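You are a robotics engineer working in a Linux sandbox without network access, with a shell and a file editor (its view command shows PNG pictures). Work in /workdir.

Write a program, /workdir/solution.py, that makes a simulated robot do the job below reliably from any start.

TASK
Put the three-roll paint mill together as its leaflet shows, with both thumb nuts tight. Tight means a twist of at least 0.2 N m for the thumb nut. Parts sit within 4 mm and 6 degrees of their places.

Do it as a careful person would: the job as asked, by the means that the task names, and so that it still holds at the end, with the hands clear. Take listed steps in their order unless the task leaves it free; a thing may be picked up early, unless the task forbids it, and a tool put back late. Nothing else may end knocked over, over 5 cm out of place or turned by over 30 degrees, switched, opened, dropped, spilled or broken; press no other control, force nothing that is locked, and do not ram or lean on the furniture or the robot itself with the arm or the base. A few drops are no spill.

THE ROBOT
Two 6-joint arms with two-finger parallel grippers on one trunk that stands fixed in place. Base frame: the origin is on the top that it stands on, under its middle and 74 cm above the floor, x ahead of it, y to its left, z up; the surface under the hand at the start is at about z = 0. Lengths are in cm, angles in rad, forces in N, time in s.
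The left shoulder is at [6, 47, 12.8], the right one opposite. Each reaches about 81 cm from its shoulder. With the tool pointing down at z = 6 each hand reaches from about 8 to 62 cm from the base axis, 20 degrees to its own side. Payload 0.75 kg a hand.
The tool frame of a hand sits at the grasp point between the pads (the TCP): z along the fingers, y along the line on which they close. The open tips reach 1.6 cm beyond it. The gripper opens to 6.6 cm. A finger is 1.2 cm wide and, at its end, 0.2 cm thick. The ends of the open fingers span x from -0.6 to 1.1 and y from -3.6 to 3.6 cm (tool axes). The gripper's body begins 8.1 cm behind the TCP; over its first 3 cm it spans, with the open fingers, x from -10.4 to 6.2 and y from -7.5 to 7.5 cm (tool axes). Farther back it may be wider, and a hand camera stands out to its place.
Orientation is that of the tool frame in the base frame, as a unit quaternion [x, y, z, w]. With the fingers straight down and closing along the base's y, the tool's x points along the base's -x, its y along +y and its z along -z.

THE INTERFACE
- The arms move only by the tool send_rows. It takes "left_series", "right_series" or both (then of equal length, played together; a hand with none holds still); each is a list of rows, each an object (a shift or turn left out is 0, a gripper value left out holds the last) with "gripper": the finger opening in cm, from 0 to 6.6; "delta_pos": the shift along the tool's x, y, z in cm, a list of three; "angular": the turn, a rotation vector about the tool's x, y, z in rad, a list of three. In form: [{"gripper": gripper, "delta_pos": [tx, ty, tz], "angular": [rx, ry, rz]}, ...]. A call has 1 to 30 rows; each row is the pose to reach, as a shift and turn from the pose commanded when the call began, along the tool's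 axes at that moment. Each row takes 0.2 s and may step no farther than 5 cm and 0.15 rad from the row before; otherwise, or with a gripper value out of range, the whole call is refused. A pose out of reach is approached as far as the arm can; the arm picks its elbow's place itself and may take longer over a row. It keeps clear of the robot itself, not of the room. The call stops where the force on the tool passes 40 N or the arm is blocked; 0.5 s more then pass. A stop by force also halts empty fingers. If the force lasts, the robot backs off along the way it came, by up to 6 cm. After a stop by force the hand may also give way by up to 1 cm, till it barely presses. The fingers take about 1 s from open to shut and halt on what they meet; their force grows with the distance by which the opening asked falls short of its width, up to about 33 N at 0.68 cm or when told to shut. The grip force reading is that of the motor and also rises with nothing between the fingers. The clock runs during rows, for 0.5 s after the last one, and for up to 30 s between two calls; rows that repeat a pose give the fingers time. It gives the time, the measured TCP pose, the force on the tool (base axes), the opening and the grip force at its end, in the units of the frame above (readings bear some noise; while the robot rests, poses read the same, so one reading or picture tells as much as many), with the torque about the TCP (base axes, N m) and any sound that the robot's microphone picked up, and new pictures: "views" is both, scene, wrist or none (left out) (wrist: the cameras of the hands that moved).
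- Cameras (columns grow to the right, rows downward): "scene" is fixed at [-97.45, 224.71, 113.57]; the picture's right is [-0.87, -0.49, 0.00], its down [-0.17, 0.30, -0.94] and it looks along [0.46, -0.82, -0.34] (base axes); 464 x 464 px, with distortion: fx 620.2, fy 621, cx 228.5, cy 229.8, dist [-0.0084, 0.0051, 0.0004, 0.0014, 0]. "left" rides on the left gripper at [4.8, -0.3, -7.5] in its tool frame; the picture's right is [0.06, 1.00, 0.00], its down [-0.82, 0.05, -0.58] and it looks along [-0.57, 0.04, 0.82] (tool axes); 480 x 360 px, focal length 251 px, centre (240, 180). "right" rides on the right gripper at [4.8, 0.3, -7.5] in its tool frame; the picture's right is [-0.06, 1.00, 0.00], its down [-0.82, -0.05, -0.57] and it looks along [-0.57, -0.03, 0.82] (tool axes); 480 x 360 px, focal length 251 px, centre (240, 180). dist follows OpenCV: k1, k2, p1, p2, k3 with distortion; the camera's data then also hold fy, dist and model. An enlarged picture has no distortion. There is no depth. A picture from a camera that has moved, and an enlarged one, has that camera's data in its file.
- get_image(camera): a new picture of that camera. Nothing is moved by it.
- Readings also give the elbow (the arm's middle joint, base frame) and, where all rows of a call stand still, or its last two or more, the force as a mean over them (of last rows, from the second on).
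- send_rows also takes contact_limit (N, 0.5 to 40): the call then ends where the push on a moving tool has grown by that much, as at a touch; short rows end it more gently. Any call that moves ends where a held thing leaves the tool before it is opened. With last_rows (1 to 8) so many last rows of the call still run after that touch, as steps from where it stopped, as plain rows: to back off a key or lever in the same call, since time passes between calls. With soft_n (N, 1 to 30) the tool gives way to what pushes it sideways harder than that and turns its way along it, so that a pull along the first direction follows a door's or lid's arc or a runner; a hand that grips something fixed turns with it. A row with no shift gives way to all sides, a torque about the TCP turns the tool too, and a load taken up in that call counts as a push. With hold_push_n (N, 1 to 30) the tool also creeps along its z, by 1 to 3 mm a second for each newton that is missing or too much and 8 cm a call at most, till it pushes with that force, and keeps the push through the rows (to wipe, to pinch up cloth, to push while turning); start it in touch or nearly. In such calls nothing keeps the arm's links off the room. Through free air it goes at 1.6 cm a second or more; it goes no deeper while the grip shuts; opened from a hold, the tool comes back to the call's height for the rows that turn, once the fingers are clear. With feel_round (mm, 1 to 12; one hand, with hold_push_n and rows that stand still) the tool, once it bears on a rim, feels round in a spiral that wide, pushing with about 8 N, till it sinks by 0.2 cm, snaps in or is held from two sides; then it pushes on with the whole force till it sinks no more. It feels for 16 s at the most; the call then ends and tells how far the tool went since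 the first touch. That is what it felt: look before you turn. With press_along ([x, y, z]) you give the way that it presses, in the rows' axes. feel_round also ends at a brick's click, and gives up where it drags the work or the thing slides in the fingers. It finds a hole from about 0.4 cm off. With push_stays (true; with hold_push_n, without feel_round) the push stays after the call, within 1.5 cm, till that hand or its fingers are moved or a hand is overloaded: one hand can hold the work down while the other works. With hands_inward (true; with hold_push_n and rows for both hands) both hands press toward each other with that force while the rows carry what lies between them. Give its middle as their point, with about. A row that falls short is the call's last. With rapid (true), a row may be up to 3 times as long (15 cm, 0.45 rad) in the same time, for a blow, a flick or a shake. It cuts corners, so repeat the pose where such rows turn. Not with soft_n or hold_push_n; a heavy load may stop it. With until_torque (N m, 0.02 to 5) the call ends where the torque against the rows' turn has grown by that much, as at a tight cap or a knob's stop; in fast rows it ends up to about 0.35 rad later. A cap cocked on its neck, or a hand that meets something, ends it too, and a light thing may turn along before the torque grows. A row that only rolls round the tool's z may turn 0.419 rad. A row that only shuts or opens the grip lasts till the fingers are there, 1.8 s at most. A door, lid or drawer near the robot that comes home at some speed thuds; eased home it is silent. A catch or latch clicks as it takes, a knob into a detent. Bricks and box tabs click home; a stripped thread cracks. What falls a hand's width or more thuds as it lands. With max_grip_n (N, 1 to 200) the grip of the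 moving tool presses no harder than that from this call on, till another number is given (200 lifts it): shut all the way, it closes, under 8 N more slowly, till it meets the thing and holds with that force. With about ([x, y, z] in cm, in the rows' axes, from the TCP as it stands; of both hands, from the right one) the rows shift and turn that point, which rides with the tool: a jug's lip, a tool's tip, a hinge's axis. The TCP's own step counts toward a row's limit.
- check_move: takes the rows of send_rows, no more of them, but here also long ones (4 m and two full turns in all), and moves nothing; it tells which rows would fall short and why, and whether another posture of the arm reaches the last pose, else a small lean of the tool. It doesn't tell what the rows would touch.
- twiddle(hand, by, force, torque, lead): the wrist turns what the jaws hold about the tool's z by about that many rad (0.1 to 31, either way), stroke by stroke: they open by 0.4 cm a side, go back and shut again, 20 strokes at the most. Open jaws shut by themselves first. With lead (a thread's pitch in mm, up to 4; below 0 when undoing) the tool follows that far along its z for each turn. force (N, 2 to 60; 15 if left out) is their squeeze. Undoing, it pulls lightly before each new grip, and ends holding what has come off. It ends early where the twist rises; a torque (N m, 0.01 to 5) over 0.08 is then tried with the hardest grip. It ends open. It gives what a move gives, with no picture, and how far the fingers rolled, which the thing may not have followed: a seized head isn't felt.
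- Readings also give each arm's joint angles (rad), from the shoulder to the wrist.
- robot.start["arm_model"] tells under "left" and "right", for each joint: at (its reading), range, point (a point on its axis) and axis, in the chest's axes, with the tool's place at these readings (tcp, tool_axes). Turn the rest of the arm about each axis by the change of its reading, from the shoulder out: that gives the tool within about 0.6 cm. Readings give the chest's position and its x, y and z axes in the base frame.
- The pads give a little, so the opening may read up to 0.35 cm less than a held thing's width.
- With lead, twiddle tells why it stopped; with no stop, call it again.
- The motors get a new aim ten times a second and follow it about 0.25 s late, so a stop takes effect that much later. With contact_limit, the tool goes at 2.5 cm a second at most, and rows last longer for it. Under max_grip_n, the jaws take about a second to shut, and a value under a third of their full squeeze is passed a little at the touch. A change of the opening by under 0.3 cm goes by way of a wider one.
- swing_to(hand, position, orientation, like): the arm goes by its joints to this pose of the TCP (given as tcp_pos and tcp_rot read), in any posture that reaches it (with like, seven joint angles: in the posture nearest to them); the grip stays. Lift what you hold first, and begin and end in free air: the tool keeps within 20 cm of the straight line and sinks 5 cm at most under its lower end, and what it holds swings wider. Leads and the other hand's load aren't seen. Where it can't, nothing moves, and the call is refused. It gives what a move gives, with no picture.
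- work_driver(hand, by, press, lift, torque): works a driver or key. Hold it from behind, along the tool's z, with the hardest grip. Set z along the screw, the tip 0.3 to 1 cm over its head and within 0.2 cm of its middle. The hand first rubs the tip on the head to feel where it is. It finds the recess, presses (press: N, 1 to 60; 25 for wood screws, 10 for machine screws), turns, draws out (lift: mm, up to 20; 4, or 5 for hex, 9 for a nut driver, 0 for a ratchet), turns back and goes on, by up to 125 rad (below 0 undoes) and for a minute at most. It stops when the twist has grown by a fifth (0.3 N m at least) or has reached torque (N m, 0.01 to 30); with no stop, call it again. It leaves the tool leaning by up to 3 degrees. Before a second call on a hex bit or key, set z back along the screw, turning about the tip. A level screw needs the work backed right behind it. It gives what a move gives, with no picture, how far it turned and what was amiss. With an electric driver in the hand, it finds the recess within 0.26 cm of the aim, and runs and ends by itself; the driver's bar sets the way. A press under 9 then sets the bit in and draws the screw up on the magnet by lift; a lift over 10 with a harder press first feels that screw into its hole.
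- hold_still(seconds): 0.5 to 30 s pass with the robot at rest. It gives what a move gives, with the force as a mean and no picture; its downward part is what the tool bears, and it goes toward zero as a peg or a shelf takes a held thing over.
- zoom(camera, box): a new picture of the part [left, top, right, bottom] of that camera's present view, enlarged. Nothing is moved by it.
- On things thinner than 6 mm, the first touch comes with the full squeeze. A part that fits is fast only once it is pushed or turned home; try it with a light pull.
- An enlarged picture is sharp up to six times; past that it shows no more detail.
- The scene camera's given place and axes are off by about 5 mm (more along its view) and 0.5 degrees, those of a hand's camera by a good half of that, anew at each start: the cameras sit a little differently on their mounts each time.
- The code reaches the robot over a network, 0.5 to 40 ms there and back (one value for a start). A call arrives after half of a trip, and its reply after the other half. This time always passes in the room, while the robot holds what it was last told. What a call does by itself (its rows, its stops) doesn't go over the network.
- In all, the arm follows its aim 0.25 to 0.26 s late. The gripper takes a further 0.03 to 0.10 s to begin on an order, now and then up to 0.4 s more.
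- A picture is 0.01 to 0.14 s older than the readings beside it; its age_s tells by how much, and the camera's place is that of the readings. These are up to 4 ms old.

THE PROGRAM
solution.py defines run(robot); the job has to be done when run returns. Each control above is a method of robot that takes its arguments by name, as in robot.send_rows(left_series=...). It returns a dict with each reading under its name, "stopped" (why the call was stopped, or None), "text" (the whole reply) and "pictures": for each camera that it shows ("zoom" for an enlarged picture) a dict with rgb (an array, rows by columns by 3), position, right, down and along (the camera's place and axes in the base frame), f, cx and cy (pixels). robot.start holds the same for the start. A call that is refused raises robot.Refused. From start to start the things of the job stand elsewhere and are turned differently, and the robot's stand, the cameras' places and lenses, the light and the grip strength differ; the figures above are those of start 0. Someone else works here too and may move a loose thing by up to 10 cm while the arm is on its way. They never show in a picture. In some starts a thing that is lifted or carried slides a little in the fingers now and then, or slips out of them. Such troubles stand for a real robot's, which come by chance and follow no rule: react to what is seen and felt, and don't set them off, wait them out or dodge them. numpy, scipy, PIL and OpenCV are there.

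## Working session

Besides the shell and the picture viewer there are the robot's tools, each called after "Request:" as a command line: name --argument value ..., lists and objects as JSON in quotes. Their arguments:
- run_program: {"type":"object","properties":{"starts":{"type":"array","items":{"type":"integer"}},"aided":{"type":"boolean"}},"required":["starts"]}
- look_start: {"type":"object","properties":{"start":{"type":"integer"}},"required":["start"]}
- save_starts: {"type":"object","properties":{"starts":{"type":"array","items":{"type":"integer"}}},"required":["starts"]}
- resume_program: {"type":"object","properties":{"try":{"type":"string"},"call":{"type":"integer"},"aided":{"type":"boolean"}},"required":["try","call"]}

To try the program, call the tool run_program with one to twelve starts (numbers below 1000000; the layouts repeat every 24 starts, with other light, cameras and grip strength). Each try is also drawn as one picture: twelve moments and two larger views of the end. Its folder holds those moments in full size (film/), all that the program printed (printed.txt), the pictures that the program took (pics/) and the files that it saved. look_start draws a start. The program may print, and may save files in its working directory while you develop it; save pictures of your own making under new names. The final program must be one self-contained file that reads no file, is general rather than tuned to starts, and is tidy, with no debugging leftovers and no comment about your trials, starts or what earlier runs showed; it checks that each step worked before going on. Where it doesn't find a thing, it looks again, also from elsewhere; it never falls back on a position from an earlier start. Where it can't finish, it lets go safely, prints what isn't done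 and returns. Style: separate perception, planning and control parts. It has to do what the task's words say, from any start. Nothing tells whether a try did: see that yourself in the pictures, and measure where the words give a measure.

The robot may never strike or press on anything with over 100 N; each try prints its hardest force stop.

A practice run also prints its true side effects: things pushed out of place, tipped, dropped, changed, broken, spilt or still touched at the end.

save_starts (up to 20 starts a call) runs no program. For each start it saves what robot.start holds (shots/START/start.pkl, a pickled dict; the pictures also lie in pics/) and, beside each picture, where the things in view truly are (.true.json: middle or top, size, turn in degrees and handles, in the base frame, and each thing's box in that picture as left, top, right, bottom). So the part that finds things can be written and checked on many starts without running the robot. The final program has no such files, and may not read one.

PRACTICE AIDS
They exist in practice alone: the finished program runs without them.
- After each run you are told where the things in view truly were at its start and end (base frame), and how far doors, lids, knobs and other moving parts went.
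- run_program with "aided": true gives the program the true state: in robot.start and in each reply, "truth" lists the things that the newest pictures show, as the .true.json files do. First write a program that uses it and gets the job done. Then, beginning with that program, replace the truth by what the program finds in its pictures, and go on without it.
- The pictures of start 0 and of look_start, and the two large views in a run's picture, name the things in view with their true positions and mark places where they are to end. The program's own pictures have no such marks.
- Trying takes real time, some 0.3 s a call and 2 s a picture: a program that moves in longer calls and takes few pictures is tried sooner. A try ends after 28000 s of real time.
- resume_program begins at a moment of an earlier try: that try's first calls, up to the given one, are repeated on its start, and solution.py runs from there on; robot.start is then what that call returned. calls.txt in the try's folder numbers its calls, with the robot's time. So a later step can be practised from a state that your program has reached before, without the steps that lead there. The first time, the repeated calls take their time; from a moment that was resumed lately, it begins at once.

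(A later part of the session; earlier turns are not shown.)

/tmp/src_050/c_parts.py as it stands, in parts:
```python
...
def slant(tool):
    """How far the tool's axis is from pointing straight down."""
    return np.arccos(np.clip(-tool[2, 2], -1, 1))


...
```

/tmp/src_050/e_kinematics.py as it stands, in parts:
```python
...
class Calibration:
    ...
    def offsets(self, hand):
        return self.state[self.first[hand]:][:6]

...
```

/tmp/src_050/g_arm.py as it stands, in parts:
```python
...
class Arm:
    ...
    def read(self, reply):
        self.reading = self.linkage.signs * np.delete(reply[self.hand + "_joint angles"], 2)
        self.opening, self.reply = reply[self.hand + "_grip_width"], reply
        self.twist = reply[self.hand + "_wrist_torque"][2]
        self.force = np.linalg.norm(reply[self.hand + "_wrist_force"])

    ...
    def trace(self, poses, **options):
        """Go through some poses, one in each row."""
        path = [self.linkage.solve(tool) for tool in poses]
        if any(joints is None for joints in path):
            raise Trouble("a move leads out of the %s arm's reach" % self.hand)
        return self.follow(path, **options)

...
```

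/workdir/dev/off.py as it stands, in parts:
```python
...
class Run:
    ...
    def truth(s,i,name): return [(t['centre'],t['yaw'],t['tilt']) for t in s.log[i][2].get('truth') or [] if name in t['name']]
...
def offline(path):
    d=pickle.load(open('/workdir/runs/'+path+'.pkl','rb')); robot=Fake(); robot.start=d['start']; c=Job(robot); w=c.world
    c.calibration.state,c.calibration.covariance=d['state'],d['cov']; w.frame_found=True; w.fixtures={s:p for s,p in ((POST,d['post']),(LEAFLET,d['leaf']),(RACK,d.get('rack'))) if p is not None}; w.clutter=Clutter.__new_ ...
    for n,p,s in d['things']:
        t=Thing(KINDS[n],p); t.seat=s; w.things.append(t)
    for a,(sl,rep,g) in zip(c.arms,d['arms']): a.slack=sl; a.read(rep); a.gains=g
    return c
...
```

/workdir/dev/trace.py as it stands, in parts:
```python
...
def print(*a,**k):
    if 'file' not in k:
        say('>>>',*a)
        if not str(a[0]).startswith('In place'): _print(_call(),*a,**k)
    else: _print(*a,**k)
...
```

```bash
cd /workdir; awk '$1>880 && $1<975' runs/051_start92/trace.txt | grep -v "frame True" | cut -c1-190; echo; awk '$1<175' runs/051_start87/trace.txt | grep -v "push\|rub\|frame True\|misfit" | cut -c1-190
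```

```text
882    held s0.85 n473 d[-0.02 -0.01  0.06] [-0.2  0.1 -0.5] w 4.45 [ 45.31 -25.12   7.06] y34 true [44.8, -25.3, 7.0] y35 t0
885    held s0.83 n472 d[-0.  0.  0.] [0.1 0.3 0.2] w 4.45 [36.2  -4.01 19.15] y90 true [35.8, -4.1, 19.2] y90 t1
887    held s0.84 n472 d[-0. -0. -0.] [-0.2  0.1 -0. ] w 4.45 [35.91 -3.66 13.19] y90 true [35.5, -3.8, 13.4] y90 t0
887  SEAT short 0.0 [ 0.95  0.6   0.91  0.    1.63 -0.63]
891     push [0.   0.   1.55] -> [0.16 0.09 1.78] [6.3, 9.7, 0.9]
892     push [-0.1  -0.06  1.23] -> [-0.   -0.01  1.2 ] [7.2, 10.1, 1.9]
893     push [-0.1  -0.05  0.65] -> [ 0.06 -0.1   0.86] [-0.6, -4.9, 2.3]
894     push [-0.13  0.01  0.31] -> [ 0.02 -0.17  0.57] [-0.5, -2.4, 4.3]
895     push [-0.14  0.11  0.02] -> [ 0.02 -0.17  0.51] [-1.2, -7.2, 8.6]
897     rub [-0.15  0.21 -0.12] -> [ 0.16 -0.23  0.46] [-4.2, -8.1, -2.2]
899     rub [-0.25  0.35 -0.25] -> [ 0.17 -0.05  0.04] [5.7, 5.5, 1.0]
900    held s0.82 n451 d[0.05 0.01 0.28] [-0.8 -1.   0.4] w 4.36 [36.1  -3.89 11.55] y90 true [35.6, -4.0, 11.7] y90 t1
901     push [ 0.08 -0.03 -0.24] -> [ 0.2  -0.07  0.11] [2.5, 1.6, 10.7]
902     push [ 0.01 -0.01 -0.44] -> [ 0.19 -0.08  0.14] [2.4, 1.2, 13.2]
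903    held s0.84 n453 d[0.01 0.   0.03] [-0.1 -0.4  0. ] w 4.36 [36.15 -3.91 11.4 ] y90 true [35.7, -4.0, 11.5] y91 t0
903    misfit left 0.16 across 0.18 angle 0.4
911    measure s0.80 n934 d[-0.06 -0.02  0.09] [-0.4 -0.1  0.7] a0.63 [36.06 -3.8  11.33] y90 true [35.7, -4.0, 11.5] y91 t0
911    misfit left 0.09 across 0.07 angle 0.8
911 >>> In place: hopper
911 CHECKPOINT 8 call 911
918   refind apron chute True [0.61] [ 61.22 -44.79   1.2 ] y-63 up [ 0. -0.  1.] moved 0.7 true [60.5, -45.0, 0.9] y-64 t0
918    misfit left -3.59 across 55.50 angle 38.5
918 TAKE apron chute right slant 0 at [-3.8   4.36  0.2 ] open 2.2800000000000002 cost 0.3 out [[0.5, 1.4, 0.3], [0.5, 1.4, 5.0]]
922    NOTE right hand out of reach, approached as far as the arm can row 7 (row 7: joint 6 at its end (1 is at the shoulder); short by 0.4 cm and 0.14 rad)
924    measure s0.81 n662 d[ 0.1   0.16 -0.07] [ 0.6  0.7 -0.2] a1.00 [ 61.24 -44.61   1.13] y-63 true [60.5, -45.0, 0.9] y-64 t0
924 >>> Trouble: a move leads out of the right arm's reach
934   refind apron chute True [0.67] [ 61.15 -44.61   1.19] y-63 up [0. 0. 1.] moved 0.1 true [60.5, -45.0, 0.9] y-64 t0
934    misfit left -3.60 across 55.32 angle 38.2
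934 TAKE apron chute right slant 1 at [-3.8   4.36  0.2 ] open 2.2800000000000002 cost 0.3 out [[0.5, 1.4, 0.3], [0.5, 1.4, 5.0]]
938    measure s0.73 n750 d[-0.12 -0.14 -0.06] [ 0.2  0.1 -0.2] a0.68 [ 61.1  -44.79   1.13] y-64 true [60.5, -45.0, 0.9] y-64 t0
943    measure s0.74 n703 d[ 0.04 -0.02 -0.03] [-0.2  0.  -0. ] a0.50 [ 61.15 -44.79   1.1 ] y-64 true [60.5, -45.0, 0.9] y-64 t0
956    held s0.78 n223 d[-0.01 -0.01 -0.03] [-0.7 -2.4 -0. ] w 0.21 [ 61.37 -43.26   5.8 ] y-64 true [60.8, -43.4, 5.6] y-64 t1
959    held s0.94 n219 d[-0.07  0.   -0.22] [-0.1  7.2 -0. ] w 0.21 [24.05 -3.99 15.5 ] y-89 true [23.6, -4.0, 15.7] y-89 t24
962    held s0.77 n273 d[-0.   -0.   -0.02] [-0.3 -0.1 -0. ] w 0.21 [23.67 -3.88  8.1 ] y-90 true [23.2, -4.0, 8.1] y-90 t29
962  SEAT short 0.0 [ 1.46  0.5   1.43 -0.64  1.21  1.69]
965     push [0.   0.   2.73] -> [-0.01 -0.05  2.84] [0.6, 0.8, 1.3]
966     push [0.01 0.03 2.29] -> [ 0.01 -0.03  2.39] [-0.2, -0.1, 1.1]
967     push [0.   0.05 1.84] -> [ 0.12 -0.04  1.82] [1.4, 1.5, 0.9]
968     push [-0.07  0.08  1.27] -> [0.01 0.04 1.44] [0.0, -3.9, 0.7]
969     push [-0.07  0.05  0.89] -> [0.09 0.06 1.21] [0.6, 1.8, 3.8]
970     push [-0.13  0.02  0.66] -> [ 0.12 -0.03  0.92] [1.0, 0.3, 3.6]
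971     push [-0.2   0.03  0.37] -> [0.13 0.02 0.57] [2.4, 1.5, 2.8]
972     push [-0.28  0.02  0.02] -> [ 0.09 -0.06  0.19] [2.9, 0.5, 1.8]
973     push [-0.33  0.06 -0.36] -> [ 0.12 -0.08 -0.07] [2.1, 1.3, 3.3]
974    held s0.75 n267 d[-0.01 -0.01  0.12] [-0.5  0.2 -0. ] w 0.21 [23.82 -3.93  4.81] y-90 true [23.4, -4.0, 5.0] y-90 t29
974    misfit left 0.02 across 0.10 angle 0.5

66 SURVEY 3 [('crank', [33.0, -34.0, 5.0]), ('two-g', [34.0, 18.0, 3.0]), ('brass', [23.0, 12.0, 2.0]), ('black', [33.0, -4.0, 3.0]), ('apron', [43.0, -42.0, 1.0]), ('hoppe', [44.0, -24.0, 2
66 CHECKPOINT 0 call 66
72   refind black-gear roll True [0.34] [32.63 -4.24  3.26] y-28 up [-0. -0.  1.] moved 0.2 true [32.7, -4.2, 3.2] y-29 t0
72   neighbour thumb nut False [0] [ 34.72 -17.34   0.77] y-90 up [-0.  0.  1.] moved 0.0 true [34.9, -17.4, 0.8] y93 t0
72 TAKE black-gear roll left slant 0 at [-1.2   7.13 -0.4 ] open 1.69 cost 2.2 out [[0.0, 0.0, 14.0]]
78    measure s0.65 n468 d[ 0.13 -0.08 -0.02] [1.3 0.  0.2] a0.93 [32.76 -4.16  3.24] y-28 true [32.7, -4.2, 3.2] y-29 t0
84    measure s0.59 n472 d[-0.23  0.05 -0.06] [-0.1 -0.   0. ] a0.91 [32.61 -4.33  3.18] y-28 true [32.6, -4.4, 3.2] y-29 t6
94 >>> Trouble: stopped in row 9 (left hand): the held thing left the tool
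108   refind black-gear roll True [0.33] [32.42 -4.32  3.12] y-28 up [-0. -0.  1.] moved 5.5 true [32.5, -4.4, 3.2] y-29 t6
108   neighbour thumb nut False [0] [ 34.72 -17.34   0.77] y-90 up [-0.  0.  1.] moved 0.0 true [34.9, -17.4, 0.8] y93 t0
108 TAKE black-gear roll right slant 15 at [-1.06  7.13 -0.7 ] open 1.69 cost 3.1 out [[0.0, 0.0, 14.0]]
112    measure s0.43 n465 d[-0.07 -0.03  0.12] [ 1.4 -0.   0.6] a0.24 [32.41 -4.39  3.24] y-27 true [32.5, -4.4, 3.2] y-29 t6
115    measure s0.28 n269 d[0.11 0.05 0.03] [ 0.9 -0.   2.4] a0.48 NONE true [32.5, -4.4, 3.2] y-29 t6
115 >>> Trouble: the black-gear roll does not show where it was
126   refind black-gear roll True [0.32] [32.46 -4.37  3.19] y-28 up [-0. -0.  1.] moved 0.0 true [32.5, -4.4, 3.2] y-29 t6
126   neighbour thumb nut False [0] [ 34.72 -17.34   0.77] y-90 up [-0.  0.  1.] moved 0.0 true [34.9, -17.4, 0.8] y93 t0
126 TAKE black-gear roll left slant 1 at [-1.2   7.13 -0.4 ] open 1.69 cost 3.3 out [[0.0, 0.0, 14.0]]
132    measure s0.64 n466 d[0.02 0.04 0.02] [ 1.6 -0.   0.3] a0.97 [32.44 -4.33  3.21] y-28 true [32.5, -4.4, 3.2] y-29 t6
136    measure s0.59 n474 d[ 0.15 -0.03 -0.04] [-0.2 -0.1  0.2] a0.96 [32.54 -4.21  3.17] y-28 true [32.5, -4.4, 3.2] y-29 t6
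150    held s0.82 n168 d[0.38 0.02 0.  ] [ 0.8 -1.1 -0.9] w 0.76 [32.66 -3.75 16.58] y-28 true [32.7, -3.8, 16.6] y-29 t7
150  SET DOWN [12.    0.55  2.  ] up [0. 0. 1.] slant 1
153    held s0.80 n168 d[-0.01 -0.02 -0.04] [-0.   0.2 -0.1] w 0.76 [12.43 -0.29  6.78] y89 true [12.5, -0.2, 6.8] y89 t10
```

```bash
cd /workdir; cat src/e_kinematics.py | sed -n 1,60p; cat > /tmp/a.py <<'E'
exec(open('/workdir/dev/off.py').read())
def dump(R,a,b,h,name):
    for i in range(a,b):
        n,kw,r=R.log[i]
        if n=='send_rows': print(i,len(kw.get(h+'_series',[])),r.get(h+'_tcp_pos'),r.get(h+'_joint angles'),r.get(h+'_wrist_force'),r.get(h+'_grip_width'),(r.get('stopped') or '')[:20],R.truth(i,name))
R=Run('051_start92'); dump(R,288,302,'right','brass-gear'); print(); dump(R,918,925,'right','xx')
print(R.log[0][2]['arm_model']['right'])
R=Run('051_start87'); dump(R,77,96,'left','black-gear')
E
python3 /tmp/a.py | cut -c1-900
```

```text
# ======================================================================================
# Planning: the arm's kinematics and their calibration
# ======================================================================================

UPPER_ARM, FOREARM, HAND_LENGTH = np.array([5.955, 0, 30.0]), 30.0, 19.97


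class Linkage:
    """One arm's six joints.  The angles are the robot's, with the left arm's signs turned round."""

    def __init__(self, start, hand):
        model = start["arm_model"][hand]
        self.shoulder = np.array(start["chest position"]) + np.array(model["point"][1]) @ start["chest axes"]
        side = 1 if hand == "right" else -1
        self.signs = np.array([side, 1, 1, side, 1, side])
        self.low, self.high = np.delete(np.array(model["range"]), 2, 0).T

    def chain(self, joints):
        """The corner of the upper arm, the elbow, the wrist and the tool's pose."""
        upper = rot(Z * joints[0]) @ rot(Y * joints[1])
        fore = upper @ rot(Y * joints[2])
        hand = fore @ rot(Z * joints[3]) @ rot(Y * joints[4]) @ rot(Z * joints[5])
        elbow = self.shoulder + upper @ UPPER_ARM
        wrist = elbow + FOREARM * fore[:, 2]
        return elbow - UPPER_ARM[0] * upper[:, 0], elbow, wrist, pose(wrist + HAND_LENGTH * hand[:, 2], hand)

    def tool(self, joints):
        return self.chain(joints)[3]

    def solve(self, tool, margin=0.0, roll_free=False):
        """The joints for a pose, with the elbow up and the wrist bent down, or None."""
        wrist = tool[:3, 3] - HAND_LENGTH * tool[:3, 2] - self.shoulder
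        upper, crook = np.linalg.norm(UPPER_ARM), np.arctan2(UPPER_ARM[0], UPPER_ARM[2])
        cosine = (wrist @ wrist - upper ** 2 - FOREARM ** 2) / (2 * upper * FOREARM)
        if abs(cosine) >= 1:
            return None
        bend, turn = np.arccos(cosine), np.arctan2(wrist[1], wrist[0])
        lift = (np.arctan2(np.hypot(wrist[0], wrist[1]), wrist[2]) - crook
                - np.arctan2(FOREARM * np.sin(bend), upper + FOREARM * cosine))
        rest = (rot(Z * turn) @ rot(Y * (lift + bend + crook))).T @ tool[:3, :3]
        joints = np.array([turn, lift, bend + crook, np.arctan2(rest[1, 2], rest[0, 2]),
                           np.arccos(np.clip(rest[2, 2], -1, 1)), np.arctan2(rest[2, 1], -rest[2, 0])])
        in_range = ((joints > self.low + margin) & (joints < self.high - margin))[:6 - roll_free].all()
        well_posed = bend > 0.15 + 2 * margin and joints[4] > 0.2 + margin and abs(joints[3]) < 1.8 - margin
        return joints if in_range and well_posed else None


class Calibration:
    """A Kalman filter for what the readings miss: each arm's joint offsets and camera mount, and
    the place of the bolted frame, which is the landmark that they are learnt from."""

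    OFFSET_SPREAD = np.array([1, 1, 1, 2.5, 2.5, 2.5]) * DEG
    DRIFT = 0.03 * DEG
    LOOK_NOISE = spread(0.03, 0.1)

    def __init__(self, start, hands):
        self.linkages = {hand: Linkage(start, hand) for hand in hands}
        self.first = {hand: 3 + 12 * k for k, hand in enumerate(hands)}
        self.mounts = {hand: inv(reading_pose(start, hand)) @ camera_pose(start["pictures"][hand]) for hand in hands}
        arm_spread = np.r_[self.OFFSET_SPREAD, 0.35, 0.35, 0.45, [0.3 * DEG] * 3]
289 2 [10.46, 12.08, 6.64] [1.576, 0.887, 0.0, 0.724, -0.243, 1.428, 2.738] [0.3, -12.2, -0.3] 6.01  [([10.9, 13.4, 2.3], 112.0, 18)]
290 2 [10.35, 12.08, 6.43] [1.578, 0.895, 0.0, 0.714, -0.241, 1.436, 2.742] [0.2, -5.5, 0.2] 6.01  [([10.9, 13.4, 2.3], 112.0, 18)]
291 4 [10.46, 12.25, 4.81] [1.576, 0.913, 0.0, 0.735, -0.244, 1.398, 2.737] [-1.0, 2.6, 2.0] 6.01  [([10.9, 13.4, 2.3], 112.0, 18)]
292 2 [10.45, 12.18, 4.72] [1.576, 0.908, 0.0, 0.749, -0.244, 1.388, 2.737] [-0.3, 13.5, -0.3] 6.01  [([10.9, 13.4, 2.3], 112.0, 18)]
293 2 [10.67, 12.22, 4.92] [1.573, 0.908, 0.0, 0.744, -0.244, 1.393, 2.738] [-0.4, -4.2, 0.8] 6.01  [([10.9, 13.4, 2.3], 112.0, 18)]
294 4 [11.2, 12.46, 3.27] [1.56, 0.932, 0.0, 0.75, -0.237, 1.358, 2.742] [-0.5, -3.4, 1.2] 6.01  [([10.9, 13.4, 2.3], 112.0, 18)]
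295 2 [11.25, 12.51, 3.37] [1.56, 0.932, 0.0, 0.745, -0.241, 1.361, 2.742] [-0.4, -13.4, -0.1] 6.01  [([10.9, 13.4, 2.3], 112.0, 18)]
296 2 [11.24, 12.39, 2.84] [1.562, 0.942, 0.0, 0.744, -0.244, 1.365, 2.738] [0.0, -8.8, 0.5] 6.01  [([10.9, 13.4, 2.3], 112.0, 18)]
297 2 [11.12, 12.62, 3.01] [1.564, 0.937, 0.0, 0.749, -0.244, 1.351, 2.738] [0.4, 7.6, -2.1] 6.01  [([10.9, 13.4, 2.3], 112.0, 18)]
298 2 [11.09, 12.57, 3.55] [1.566, 0.937, 0.0, 0.731, -0.244, 1.372, 2.744] [0.4, 2.4, -2.1] 6.01  [([10.9, 13.4, 2.3], 112.0, 18)]
299 3 [11.06, 12.52, 3.64] [1.566, 0.935, 0.0, 0.731, -0.243, 1.377, 2.744] [0.2, -1.0, 0.0] 3.82  [([10.8, 13.3, 2.3], 112.0, 18)]
300 8 [10.78, 12.26, 7.33] [1.567, 0.934, 0.0, 0.611, -0.232, 1.515, 2.709] [0.4, -5.8, -0.4] 0.0 stopped in row 8 (ri [([12.1, 15.1, 2.3], 112.0, 58)]
301 0 [10.78, 12.26, 7.32] [1.567, 0.934, 0.0, 0.609, -0.232, 1.515, 2.709] [0.2, -7.0, -0.6] 0.0  [([12.4, 15.2, 2.3], 112.0, 64)]

919 3 [55.93, -46.42, 15.53] [0.007, 0.316, 0.0, 1.41, 0.009, 1.145, -1.709] [8.4, 0.6, 0.7] 6.6  []
920 20 [59.86, -43.63, 17.57] [0.068, 0.452, 0.0, 1.131, -0.014, 1.279, 0.377] [-10.0, -1.3, -1.7] 6.6  []
921 20 [62.7, -40.22, 19.21] [0.129, 0.586, 0.0, 0.855, -0.031, 1.405, 2.473] [-11.3, -1.0, -3.3] 6.6  []
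922 17 [63.37, -39.37, 19.73] [0.141, 0.627, 0.0, 0.77, -0.028, 1.443, 3.039] [-11.3, -2.6, -4.6] 6.6  []
{'at': [0.64769, -0.09739, 0.0, 1.39574, -0.0014, 1.86104, 0.64246], 'range': [[-3.05433, 3.05433], [-1.81514, 1.22173], [0.0, 0.0], [0.03491, 3.10669], [-3.05433, 3.05433], [-1.8326, 2.19911], [-3.05433, 3.05433]], 'point': [[6.0, -47.0, -4.8], [6.0, -47.0, 0.0], [6.0, -47.0, 0.0], [8.4, -45.18, 30.44], [23.76, -33.56, 35.82], [31.44, -27.75, 38.51], [31.3, -27.88, 28.04]], 'axis': [[0.0, 0.0, 1.0], [-0.6033, 0.7975, 0.0], [0.0, 0.0, 0.0], [-0.6033, 0.7975, 0.0], [0.7681, 0.5811, 0.269], [-0.603, 0.7977, -0.0013], [-0.0135, -0.0119, -0.9998]], 'slides': [False, False, False, False, False, False, False], 'tcp': [31.18, -27.99, 18.54], 'tool_axes': [[-0.9999, -0.0039, 0.0127], [-0.004, 0.9999, -0.0118], [-0.0127, -0.0119, -0.9998]]}
79 3 [26.2, -2.92, 6.94] [1.208, 0.721, 0.0, 1.002, -0.058, 1.422, -0.876] [0.4, -1.8, 2.1] 6.6  [([32.7, -4.2, 3.2], -29.0, 0)]
80 2 [26.16, -2.85, 7.36] [1.206, 0.705, 0.0, 1.018, -0.052, 1.415, -0.88] [3.0, -7.4, -1.4] 6.6  [([32.6, -4.4, 3.2], -29.0, 7)]
81 2 [26.35, -2.92, 7.84] [1.208, 0.703, 0.0, 1.004, -0.065, 1.424, -0.867] [0.2, 2.0, -3.8] 6.6  [([32.6, -4.4, 3.2], -29.0, 6)]
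82 2 [26.14, -3.16, 7.85] [1.208, 0.703, 0.0, 1.004, -0.051, 1.417, -0.876] [-2.5, 6.6, -0.2] 6.6  [([32.6, -4.4, 3.2], -29.0, 6)]
85 2 [26.08, -3.2, 7.7] [1.213, 0.707, 0.0, 1.004, -0.061, 1.417, -0.871] [-2.9, 9.3, -0.9] 1.68  [([32.6, -4.4, 3.2], -29.0, 6)]
86 4 [26.07, -3.56, 6.21] [1.213, 0.726, 0.0, 1.016, -0.056, 1.377, -0.871] [0.5, -2.4, 3.0] 1.68  [([32.6, -4.4, 3.2], -29.0, 6)]
87 2 [26.04, -3.41, 6.17] [1.213, 0.728, 0.0, 1.016, -0.056, 1.384, -0.871] [-0.8, 2.7, -2.2] 1.68  [([32.6, -4.4, 3.2], -29.0, 6)]
88 2 [26.05, -3.36, 5.93] [1.213, 0.723, 0.0, 1.031, -0.058, 1.368, -0.871] [5.2, -11.8, -0.5] 1.68  [([32.6, -4.4, 3.2], -29.0, 6)]
89 2 [25.88, -3.16, 5.87] [1.213, 0.716, 0.0, 1.047, -0.054, 1.363, -0.869] [4.5, -11.9, -0.5] 1.68  [([32.6, -4.4, 3.2], -29.0, 6)]
90 2 [25.95, -3.27, 5.97] [1.213, 0.724, 0.0, 1.026, -0.054, 1.381, -0.878] [-4.1, 10.6, -1.9] 1.68  [([32.6, -4.4, 3.2], -29.0, 6)]
91 5 [26.06, -3.2, 4.26] [1.213, 0.728, 0.0, 1.08, -0.065, 1.311, -0.867] [1.1, -2.1, 3.1] 1.68  [([32.6, -4.4, 3.2], -29.0, 6)]
92 2 [25.95, -3.17, 4.14] [1.213, 0.73, 0.0, 1.08, -0.058, 1.312, -0.867] [-3.9, 7.7, -0.3] 1.68  [([32.6, -4.4, 3.2], -29.0, 6)]
93 3 [25.98, -3.13, 4.12] [1.213, 0.733, 0.0, 1.073, -0.058, 1.323, -0.874] [-4.5, 10.5, 0.5] 0.76  [([32.5, -4.4, 3.2], -30.0, 7)]
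94 19 [25.97, -3.27, 9.54] [1.213, 0.696, 0.0, 0.958, -0.056, 1.468, -0.876] [1.1, -2.8, 3.0] 0.0 stopped in row 9 (le [([32.5, -4.4, 3.2], -29.0, 6)]
95 3 [25.98, -3.23, 9.38] [1.213, 0.696, 0.0, 0.965, -0.056, 1.463, -0.876] [2.1, -4.0, 2.3] 1.31  [([32.5, -4.4, 3.2], -29.0, 6)]
```

```bash
cd /workdir; cat > /tmp/a.py <<'E'
exec(open('/workdir/dev/off.py').read())
R=Run('051_start92')
print([round(r['angular'][2],2) for r in R.log[922][1]['right_series']]); print([np.round(r['delta_pos'],1).tolist() for r in R.log[922][1]['right_series']][::4])
print(R.log[922][2]['text'][:400])
c=offline('051_start92/ck8'); print(c.calibration.offsets('right'),c.calibration.offsets('left'))
from collections import defaultdict
import re
W=defaultdict(list)
for d in sorted(glob.glob('/workdir/runs/04[1-8]_*')+glob.glob('/workdir/runs/05*')):
    if not os.path.exists(d+'/ck0c.pkl'): continue
    R=Run(os.path.basename(d))
    if R.log[1][0]!='get_image' and R.log[1][0]!='send_rows': continue
    for l in open(d+'/trace.txt'):
        m=re.match(r'(\d+) TAKE (.*) (left|right) slant.*at \[(.*?)\] open ([\d.]+)',l)
        if not m: continue
        h=m.group(3)
        for i in range(int(m.group(1)),min(len(R.log),int(m.group(1))+35)):
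            rows=R.log[i][1].get(h+'_series')
            if rows and rows[0].get('gripper')==0:
                lost=any('left the tool' in (R.log[j][2].get('stopped') or '') for j in range(i,min(len(R.log),i+3)))
                W[m.group(2)[-4:]].append('%.2f%s'%(R.log[i][2][h+'_grip_width'],'!'*lost)); break
from collections import Counter
for k,v in W.items(): print(k,sorted(Counter(v).items()))
E
python3 /tmp/a.py | cut -c1-900
```

```text
[0.1, 0.2, 0.31, 0.41, 0.51, 0.61, 0.71, 0.81, 0.75, 0.68, 0.61, 0.54, 0.47, 0.4, 0.31, 0.27, 0.27]
[[0.2, -0.0, -0.0], [1.0, -0.2, -0.2], [0.5, -0.7, 1.3], [-3.9, -2.7, 6.5], [-7.5, -4.7, 9.7]]
time: 1522.8
left_tcp_pos: [33.13, 47.29, 31.72]
left_tcp_rot: [0.004, 1.0, -0.025, -0.003]
left_wrist_force: [0.7, 0.4, 0.0]
left_wrist_torque: [-0.01, -0.03, 0.01]
left_grip_width: 6.59
left_gripper_force: 0.1
left_joint angles: [-0.047, -0.246, 0.0, 1.536, 0.052, 1.861, -0.04]
left_elbow: [4.4, 46.9, 43.28]
right_tcp_pos: [63.37, -39.37, 19.73]
right_tcp_rot: [0.981, 0.12, 0.15, 0.011]
right_wr
[-0.   -0.01  0.    0.01 -0.03  0.06] [-0.01 -0.    0.01  0.02 -0.02 -0.02]
roll [('0.74', 2), ('0.75', 1), ('0.76', 2), ('0.76!', 1), ('0.78', 1), ('0.79', 1), ('1.13', 2), ('1.14', 1), ('3.82!', 1), ('3.87', 1), ('3.92', 9), ('3.93', 16), ('3.94', 38), ('3.94!', 1), ('3.95', 4), ('3.96', 13), ('3.97', 1), ('3.98', 1), ('4.19', 1)]
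comb [('1.10', 1), ('1.11', 4), ('1.52', 5), ('1.53', 8), ('1.54', 18), ('1.54!', 1), ('1.55', 8), ('1.56', 14), ('1.56!', 1), ('1.57', 2)]
 nut [('2.26', 5), ('2.27', 7), ('2.27!', 1), ('2.28', 7), ('2.29', 2), ('2.30', 4), ('2.31', 1), ('2.33', 1), ('2.34', 1), ('2.35', 1), ('2.37', 5), ('2.38', 2), ('2.39', 3), ('2.40', 1), ('2.41', 2), ('2.42', 4), ('2.43', 3), ('2.44', 2), ('2.45', 1), ('2.46', 4), ('2.46!', 2)]
pper [('0.15', 3), ('0.16', 3), ('0.18', 1), ('4.41', 2), ('4.42', 1), ('4.43', 1), ('4.44', 1), ('4.45', 4), ('4.46', 8), ('4.47', 4), ('4.48', 3), ('4.49', 2)]
hute [('0.20', 10), ('0.21', 11), ('0.22', 5), ('0.23', 4), ('0.23!', 1), ('0.24', 1)]
rank [('1.43', 2), ('1.44', 1), ('1.52', 1), ('1.55', 1), ('2.07', 6), ('2.08', 8), ('2.09', 11), ('2.10', 2), ('2.11', 4)]
```

```bash
cd /workdir && ls src dev && wc -l src/* && cat src/g_arm.py
```

```text
dev:
ba0.py
base.py
build.py
cal2.py
cal_finger.py
cal_frame.py
cal_kin0.py
cal_kin1.py
cal_parts.py
ck.sh
ckname.py
d.py
dls.py
e1.py
e2.py
ed.py
ends.py
f.py
frameP.pkl
fric.py
kin0.pkl
lag.py
mont.py
moved.py
obs.py
off.py
plan_all.py
rec.py
rerefind.py
res.py
resurvey.py
shapes0.py
stitch.py
surv.py
tools.py
trace.py
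v.py
why.py
x1.py
x2.py
x3.py
x_clear.py
x_drop.py
x_end.py
x_guard.py
x_play.py
x_probe.py
x_sing.py

src:
a_head.py
b_solids.py
c_models.py
c_parts.py
d_vision.py
da_search.py
e_kinematics.py
f_planning.py
fa_grasps.py
g_arm.py
h_eyes.py
i_hands.py
ia_nuts.py
j_job.py
   127 src/a_head.py
   160 src/b_solids.py
   124 src/c_models.py
   180 src/c_parts.py
   241 src/d_vision.py
   286 src/da_search.py
   106 src/e_kinematics.py
   180 src/f_planning.py
   244 src/fa_grasps.py
   141 src/g_arm.py
   165 src/h_eyes.py
   251 src/i_hands.py
    72 src/ia_nuts.py
   170 src/j_job.py
  2447 total
# ======================================================================================
# Control: one arm
# ======================================================================================


class Arm:
    """Moves one arm along paths of true joint angles.

    Friction makes each joint trail its command by up to its play, on the side it last moved to;
    that slack is tracked and added to the commands."""

    ROW_SHIFT, ROW_TURN = 4.5, 0.14
    HELD_BACK = 25.0  # more force than friction explains

    def __init__(self, robot, hand, calibration):
        self.robot, self.hand, self.calibration, self.linkage = robot, hand, calibration, calibration.linkages[hand]
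        self.other, self.slack, self.gains = None, np.zeros(6), white_balance([robot.start["pictures"][hand]])
        self.held, self.in_hand, self.width = None, None, 0.0
        self.parking = self.linkage.solve(pose(self.linkage.shoulder + (28, 0, 19), DOWN))
        self.read(robot.start)

    def read(self, reply):
        self.reading = self.linkage.signs * np.delete(reply[self.hand + "_joint angles"], 2)
        self.opening, self.reply = reply[self.hand + "_grip_width"], reply
        self.twist = reply[self.hand + "_wrist_torque"][2]
        self.force = np.linalg.norm(reply[self.hand + "_wrist_force"])

    @property
    def joints(self):
        return self.reading + self.calibration.offsets(self.hand)

    @property
    def tool(self):
        return self.linkage.tool(self.joints)

    def holds(self, width):
        """Whether the shut fingers read as they do on something this wide."""
        return max(0.1, width - 0.55) < self.opening < width + 0.35

    def load_points(self):
        return apply(self.in_hand, self.held.kind.points) if self.held else None

    def load_scene(self):
        return [(self.held.kind.shape, self.tool @ self.in_hand)] if self.held else []

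    @property
    def play(self):
        """The shoulder's play grows with its load, as the arm reaches out."""
        return np.array([4.5, np.interp(self.joints[1], (-0.3, 0.7), (7.5, 13)), 6, 2.5, 2, 4.5]) * 1e-3

    def send(self, rows, **options):
        """Play some rows.  Returns whether the torque asked for ended them; any other stop is a trouble."""
        self.read(self.robot.send_rows(**{self.hand + "_series": rows}, **options))
        stopped = self.reply["stopped"]
        if stopped:
            self.slack = np.zeros(6)
            if "until_torque" not in options or "torque" not in stopped:
                raise Trouble(stopped.split(";")[0])
        return bool(stopped)

    def follow(self, path, opening=None, pressing=False, **options):
        """Play a path of joint vectors.  Where the tool may press on something, the lag that it
        leaves is kept in mind, so that the next move takes it back."""
        play, last, aims = self.play, self.joints, []
        slack = self.slack.clip(-play, play)
        for joints in path:
            moving = np.abs(joints - last) > 8e-4
            slack, last = np.where(moving, np.sign(joints - last) * play, slack), np.where(moving, joints, last)
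            aims.append(joints - self.calibration.offsets(self.hand) + slack)
        command, steps = self.reading + self.slack, []
        for a, b in itertools.pairwise([command] + aims):
            shift, turn = gap(self.linkage.tool(a), self.linkage.tool(b))
            steps += list(np.linspace(a, b, 2 + int(max(shift / self.ROW_SHIFT, turn / self.ROW_TURN) * 1.05))[1:])
        steps += steps[-1:]
        while steps:
            origin = inv(self.linkage.tool(command))
            rows = [to_step(origin @ self.linkage.tool(joints)) for joints in steps[:20]]
            if self.send([{"delta_pos": row[:3].tolist(), "angular": row[3:].tolist(),
                           **({} if opening is None else {"gripper": opening})} for row in rows], **options):
                return True
            command, steps = steps[:20][-1], steps[20:]
        self.slack = command - self.reading if pressing else slack
        return False

    def trace(self, poses, **options):
        """Go through some poses, one in each row."""
        path = [self.linkage.solve(tool) for tool in poses]
        if any(joints is None for joints in path):
            raise Trouble("a move leads out of the %s arm's reach" % self.hand)
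        return self.follow(path, **options)

    def line(self, target, stride=1.5, **options):
        """Go straight to a pose."""
        start = self.tool
        shift, turn = gap(start, target)
        shares = np.linspace(0, 1, 2 + int(max(shift, 20 * turn) / stride))[1:]
        return self.trace([between(start, target, share) for share in shares], **options)

    def settle(self, target, tolerance, tries=5, **options):
        """Go straight to a pose in free air, and correct what is left unless something holds the tool back."""
        for _ in range(tries):
            self.line(target, **options)
            shift, turn = gap(self.tool, target)
            if shift < tolerance and turn < 0.1 * tolerance or self.force > self.HELD_BACK:
                break

    def travel(self, waypoints, stride):
        path = np.vstack([joint_line(a, b, stride) for a, b in itertools.pairwise([self.joints] + waypoints)])
        eased = [(2 * self.joints + path[0]) / 3] + list(path[:-1])
        self.follow(eased + [(eased[-1] + 2 * path[-1]) / 3, path[-1]])

    def grip(self, opening):
        try:
            self.send([{"gripper": opening}] * 3)
        except Trouble:  # a part that has just slipped out stops one call
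            self.send([{"gripper": opening}] * 3)

    def look(self, points=None, sight=None, masked=True):
        """A picture, and an enlarged one of the part of it where some points should be."""
        fingers = (finger_shape(round(self.opening, 1)), inv(self.calibration.mount(self.hand))) if masked else None
        if sight is None:
            view = View(self.robot.get_image(camera=self.hand)["pictures"][self.hand], self.gains, fingers)
            sight = Sight(self.hand, self.reading, self.calibration, view)
        if points is not None:
            whole = sight.views[0]
            size = np.array(whole.clear.shape[::-1])
            pixels = whole.project(apply(inv(sight.camera()), points)).clip(0, size)
            extent = size * np.clip((np.ptp(pixels, axis=0) + 16) / size, 0.2, 0.6).max()
            corner = ((pixels.min(0) + pixels.max(0) - extent) / 2).clip(0, size - extent).astype(int)
            steps = int(extent[0] / 4) * np.array([4, 3])
            picture = self.robot.zoom(camera=self.hand, box=[*corner.tolist(), *(corner + steps).tolist()])
            sight.views.append(View(picture["pictures"]["zoom"], self.gains, fingers))
        return sight

    def balance(self, sights):
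        """Set the camera's white balance from some sights, and return them with it applied."""
        views = [sight.views[0] for sight in sights]
        if len(views) > 2:
            self.gains = white_balance([view.picture for view in views])
        return [Sight(self.hand, sight.reading, self.calibration, View(view.picture, self.gains, view.fingers))
                for sight, view in zip(sights, views)]
```

```bash
cd /workdir && cat src/f_planning.py && cat dev/build.py
```

```text
# ======================================================================================
# Planning: what stands where, and ways round it
# ======================================================================================


class Thing:
    """A part: loose at `place`, in the mill at `seat` (in the mill's axes), or in a hand.  Once it has
    been handled, it may lie in any of its rests."""

    def __init__(self, kind, place, handled=False):
        self.kind, self.place, self.seat, self.held, self.handled = kind, place, None, False, handled

    @property
    def centre(self):
        return apply(self.place, self.kind.shape.centre)


class World:
    """What is known of the bench."""

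    def __init__(self, calibration):
        self.calibration, self.things = calibration, []
        self.frame_found, self.fixtures, self.clutter, self.tries = False, {}, None, []
        self.robot = [(TRUNK, pose())] + [(ARM_BASE, pose(k.shoulder)) for k in calibration.linkages.values()]

    def place_of(self, thing):
        return thing.place if thing.seat is None else self.calibration.frame() @ thing.seat

    def grounded(self, kind, place):
        """A part's pose, raised if it would be sunk in the bench or in the frame's foot."""
        points = apply(inv(self.calibration.frame()) @ place, kind.points)
        foot = FRAME.solids[0].corners
        over_foot = ((points > foot.min(0) + 0.5) & (points < foot.max(0) - 0.5))[:, :2].all(1)
        return shifted(place, max(0, (over_foot * foot[:, 2].max() - points[:, 2]).max()) * Z)

    def tried(self, arm, tool):
        """How often an arm has tried to take or put a part with its tool about there."""
        return sum(other is arm and np.less(gap(tool, place), (2.0, 0.3)).all() for other, place in self.tries)

    def loose(self, kind=None):
        return [t for t in self.things if t.seat is None and not t.held and kind in (None, t.kind)]

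    def seated_at(self, seat):
        return next((t for t in self.things if t.seat is not None and gap(t.seat, seat)[0] < 0.5), None)

    def scene(self, without=()):
        """The shapes and poses of all known things that are not in a hand."""
        scene = [(t.kind.shape, self.place_of(t)) for t in self.things if not t.held and t not in without]
        fixed = [(FRAME, self.calibration.frame())] * self.frame_found + list(self.fixtures.items())
        return scene + [(shape, place) for shape, place in fixed if shape not in without] + self.robot

    def obstacles(self, without=()):
        """The scene and the walls.  Till the leaflet is found, all of the bench's rear is avoided."""
        rear = [] if LEAFLET in self.fixtures else [(LEAFLET, pose((46, y, 0))) for y in (-21, 21)]
        return self.scene(without) + rear + [(WALLS, self.calibration.frame())] * self.frame_found


class Room:
    """Tells how much room one arm has, with the other arm at `beside`, or else parked."""

    LINK_RADII = np.array([4.0, 4.0, 4.5, 6.0] + [4.0] * 8)
    FOOT_GUARD = 13.0  # the robot lets no hand come nearer than this to the foot of an arm
    FAR = 4.0

    def __init__(self, world, arm, opening=None, load=None, without=(), beside=None, berth=0.0):
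        """load is the points of a held part, in the tool's axes; berth is added round the gripper's body."""
        self.linkage, self.clutter = arm.linkage, world.clutter
        self.obstacles = [(shape, inv(place), apply(place, shape.centre)) for shape, place in world.obstacles(without)]
        self.hand = hand_points(round(arm.opening if opening is None else opening, 1))
        self.points = self.hand if load is None else np.vstack([self.hand, load])
        self.radii = berth * (self.points[:, 2] < -7)
        self.feet = np.array([[*one.linkage.shoulder[:2], 2.0] for one in (arm, arm.other)])
        _, _, wrist, tool = chain = arm.other.linkage.chain(arm.other.parking if beside is None else beside)
        self.other = np.vstack([self.link_points(arm.other.linkage, *chain[:3]),
                                apply(tool, HAND_BODY.corners), np.linspace(wrist, tool[:3, 3], 5)])

    @staticmethod
    def link_points(linkage, corner, elbow, wrist):
        return np.vstack([np.linspace(linkage.shoulder, corner, 7)[3:], np.linspace(elbow, wrist, 8)])

    def __call__(self, joints):
        corner, elbow, wrist, tool = self.linkage.chain(joints)
        links, carried = self.link_points(self.linkage, corner, elbow, wrist), apply(tool, self.points)
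        room = min(cdist(carried, links[:4]).min() - self.LINK_RADII[0],
                   cdist(carried[:len(self.hand)], self.feet).min() - self.FOOT_GUARD)
        return min(room, self.around(np.vstack([carried, links]), np.r_[self.radii, self.LINK_RADII]))

    def of_hand(self, tool):
        return self.around(apply(tool, self.points), self.radii)

    def around(self, points, radius):
        """The room round some balls."""
        room = min(self.FAR, points[:, 2].min(), (cdist(points, self.other).min(1) - radius).min() - self.LINK_RADII[0])
        for shape, inward, centre in self.obstacles:
            near = np.flatnonzero(((points - centre) ** 2).sum(1) < (shape.radius + radius + room) ** 2)
            if len(near):
                distance = shape.distance(apply(inward, points[near]), radius[near] + room)
                room = min(room, (distance - radius[near]).min())
        return room if self.clutter is None else min(room, (self.clutter.distance(points) - radius).min())


JOINT_REACH = np.array([55, 55, 45, 20, 20, 12])


def joint_distance(a, b):
    """About how far a point of the arm moves at most between two joint vectors."""
    return np.linalg.norm((b - a) * JOINT_REACH, axis=-1)


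def joint_line(a, b, stride):
    """Joint vectors from a (left out) to b, a stride apart at most."""
    return np.linspace(a, b, 1 + max(1, int(np.ceil(joint_distance(a, b) / stride))))[1:]


def grow_trees(start, goal, allowed, draws):
    """A path of allowed joint vectors, from two trees that grow toward the draws and each other, or None."""
    def grow(tree, aim, most):
        path = min(tree, key=lambda path: joint_distance(path[-1], aim))
        for joints in joint_line(path[-1], aim, 1.5)[:most]:
            if not allowed(joints):
                break
            path = path + [joints]
        tree.append(path)
        return path

    trees = [[start]], [[goal]]
    for turn, draw in enumerate(draws):
        first = grow(trees[turn % 2], draw, 10)
        second = grow(trees[1 - turn % 2], first[-1], None)
        if joint_distance(first[-1], second[-1]) < 1e-6:
            return second + first[::-1] if turn % 2 else first + second[::-1]
    return None


def plan_route(room, start, goal):
    """Waypoints from start to goal in joint space, with as wide a berth as can be found, or None."""
    ends, random = [(q, room(q) - 0.2) for q in (start, goal)], np.random.default_rng(0)

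    def allowed(joints):
        needed = min([margin] + [least + 0.12 * margin * joint_distance(joints, end) for end, least in ends])
        return room(joints) > needed

    def draws(count):
        yield goal
        for scatter in np.linspace(0.15, 0.9, count):
            joints = start + random.uniform(-0.1, 1.1) * (goal - start)
            joints += scatter * random.normal(size=6) * [0.5, 0.5, 0.7, 0.3, 0.7, 0.5]
            if joints[4] > 0 and room.linkage.solve(room.linkage.tool(joints), 0.05) is not None:
                yield joints

    for margin, count in ((2.0, 200), (1.0, 300), (0.4, 600)):
        path, route = grow_trees(start, goal, allowed, draws(count)), [start]
        while path:
            ahead = range(len(path) - 1, 0, -3)
            k = next((k for k in ahead if all(map(allowed, joint_line(route[-1], path[k], 1.5)))), 0)
            route, path = route + [path[k]], path[k + 1:]
        if len(route) > 1:
            return route[1:]
    return None


SIGHT_LINE = unit([-0.3, 0, 1])


def plan_viewpoint(room, mount, point, distance, spin=0.0, lean=0.0):
    """Joints from which the hand's camera has a point above the fingertips in its picture.

    The tool is to lean outward from the shoulder and spin about its own axis about as much as asked."""
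    away = point - room.linkage.shoulder
    outward, choices = np.arctan2(away[1], away[0]), []
    for tilt, toward, turn, scale in itertools.product((0, -0.3, 0.3, 0.55, 0.8), (0, -0.9, 0.9),
                                                       np.arange(-2.4, 2.5, 0.4), (1, 1.25)):
        axes = rot(Z * (outward + toward)) @ rot(-Y * tilt) @ rot(Z * (turn - toward)) @ DOWN
        cost = abs(turn - spin) + 3 * abs(tilt - lean) + abs(toward) + 5 * (scale - 1)
        choices.append((cost, pose(point - axes @ (mount[:3, 3] + scale * distance * SIGHT_LINE), axes)))
    for _, tool in sorted(choices, key=lambda choice: choice[0]):
        joints = room.linkage.solve(tool, 0.1)
        if joints is not None and room(joints) > 3.0:
            return joints
    return None
import sys,glob
src=''.join(open(f).read().rstrip('\n')+'\n\n\n' for f in sorted(glob.glob('/workdir/src/*.py'))).rstrip('\n')+'\n'
for f in sys.argv[1:]: src+='\n\n'+open('/workdir/dev/'+f+'.py').read()
open('/workdir/solution.py','w').write(src)
```

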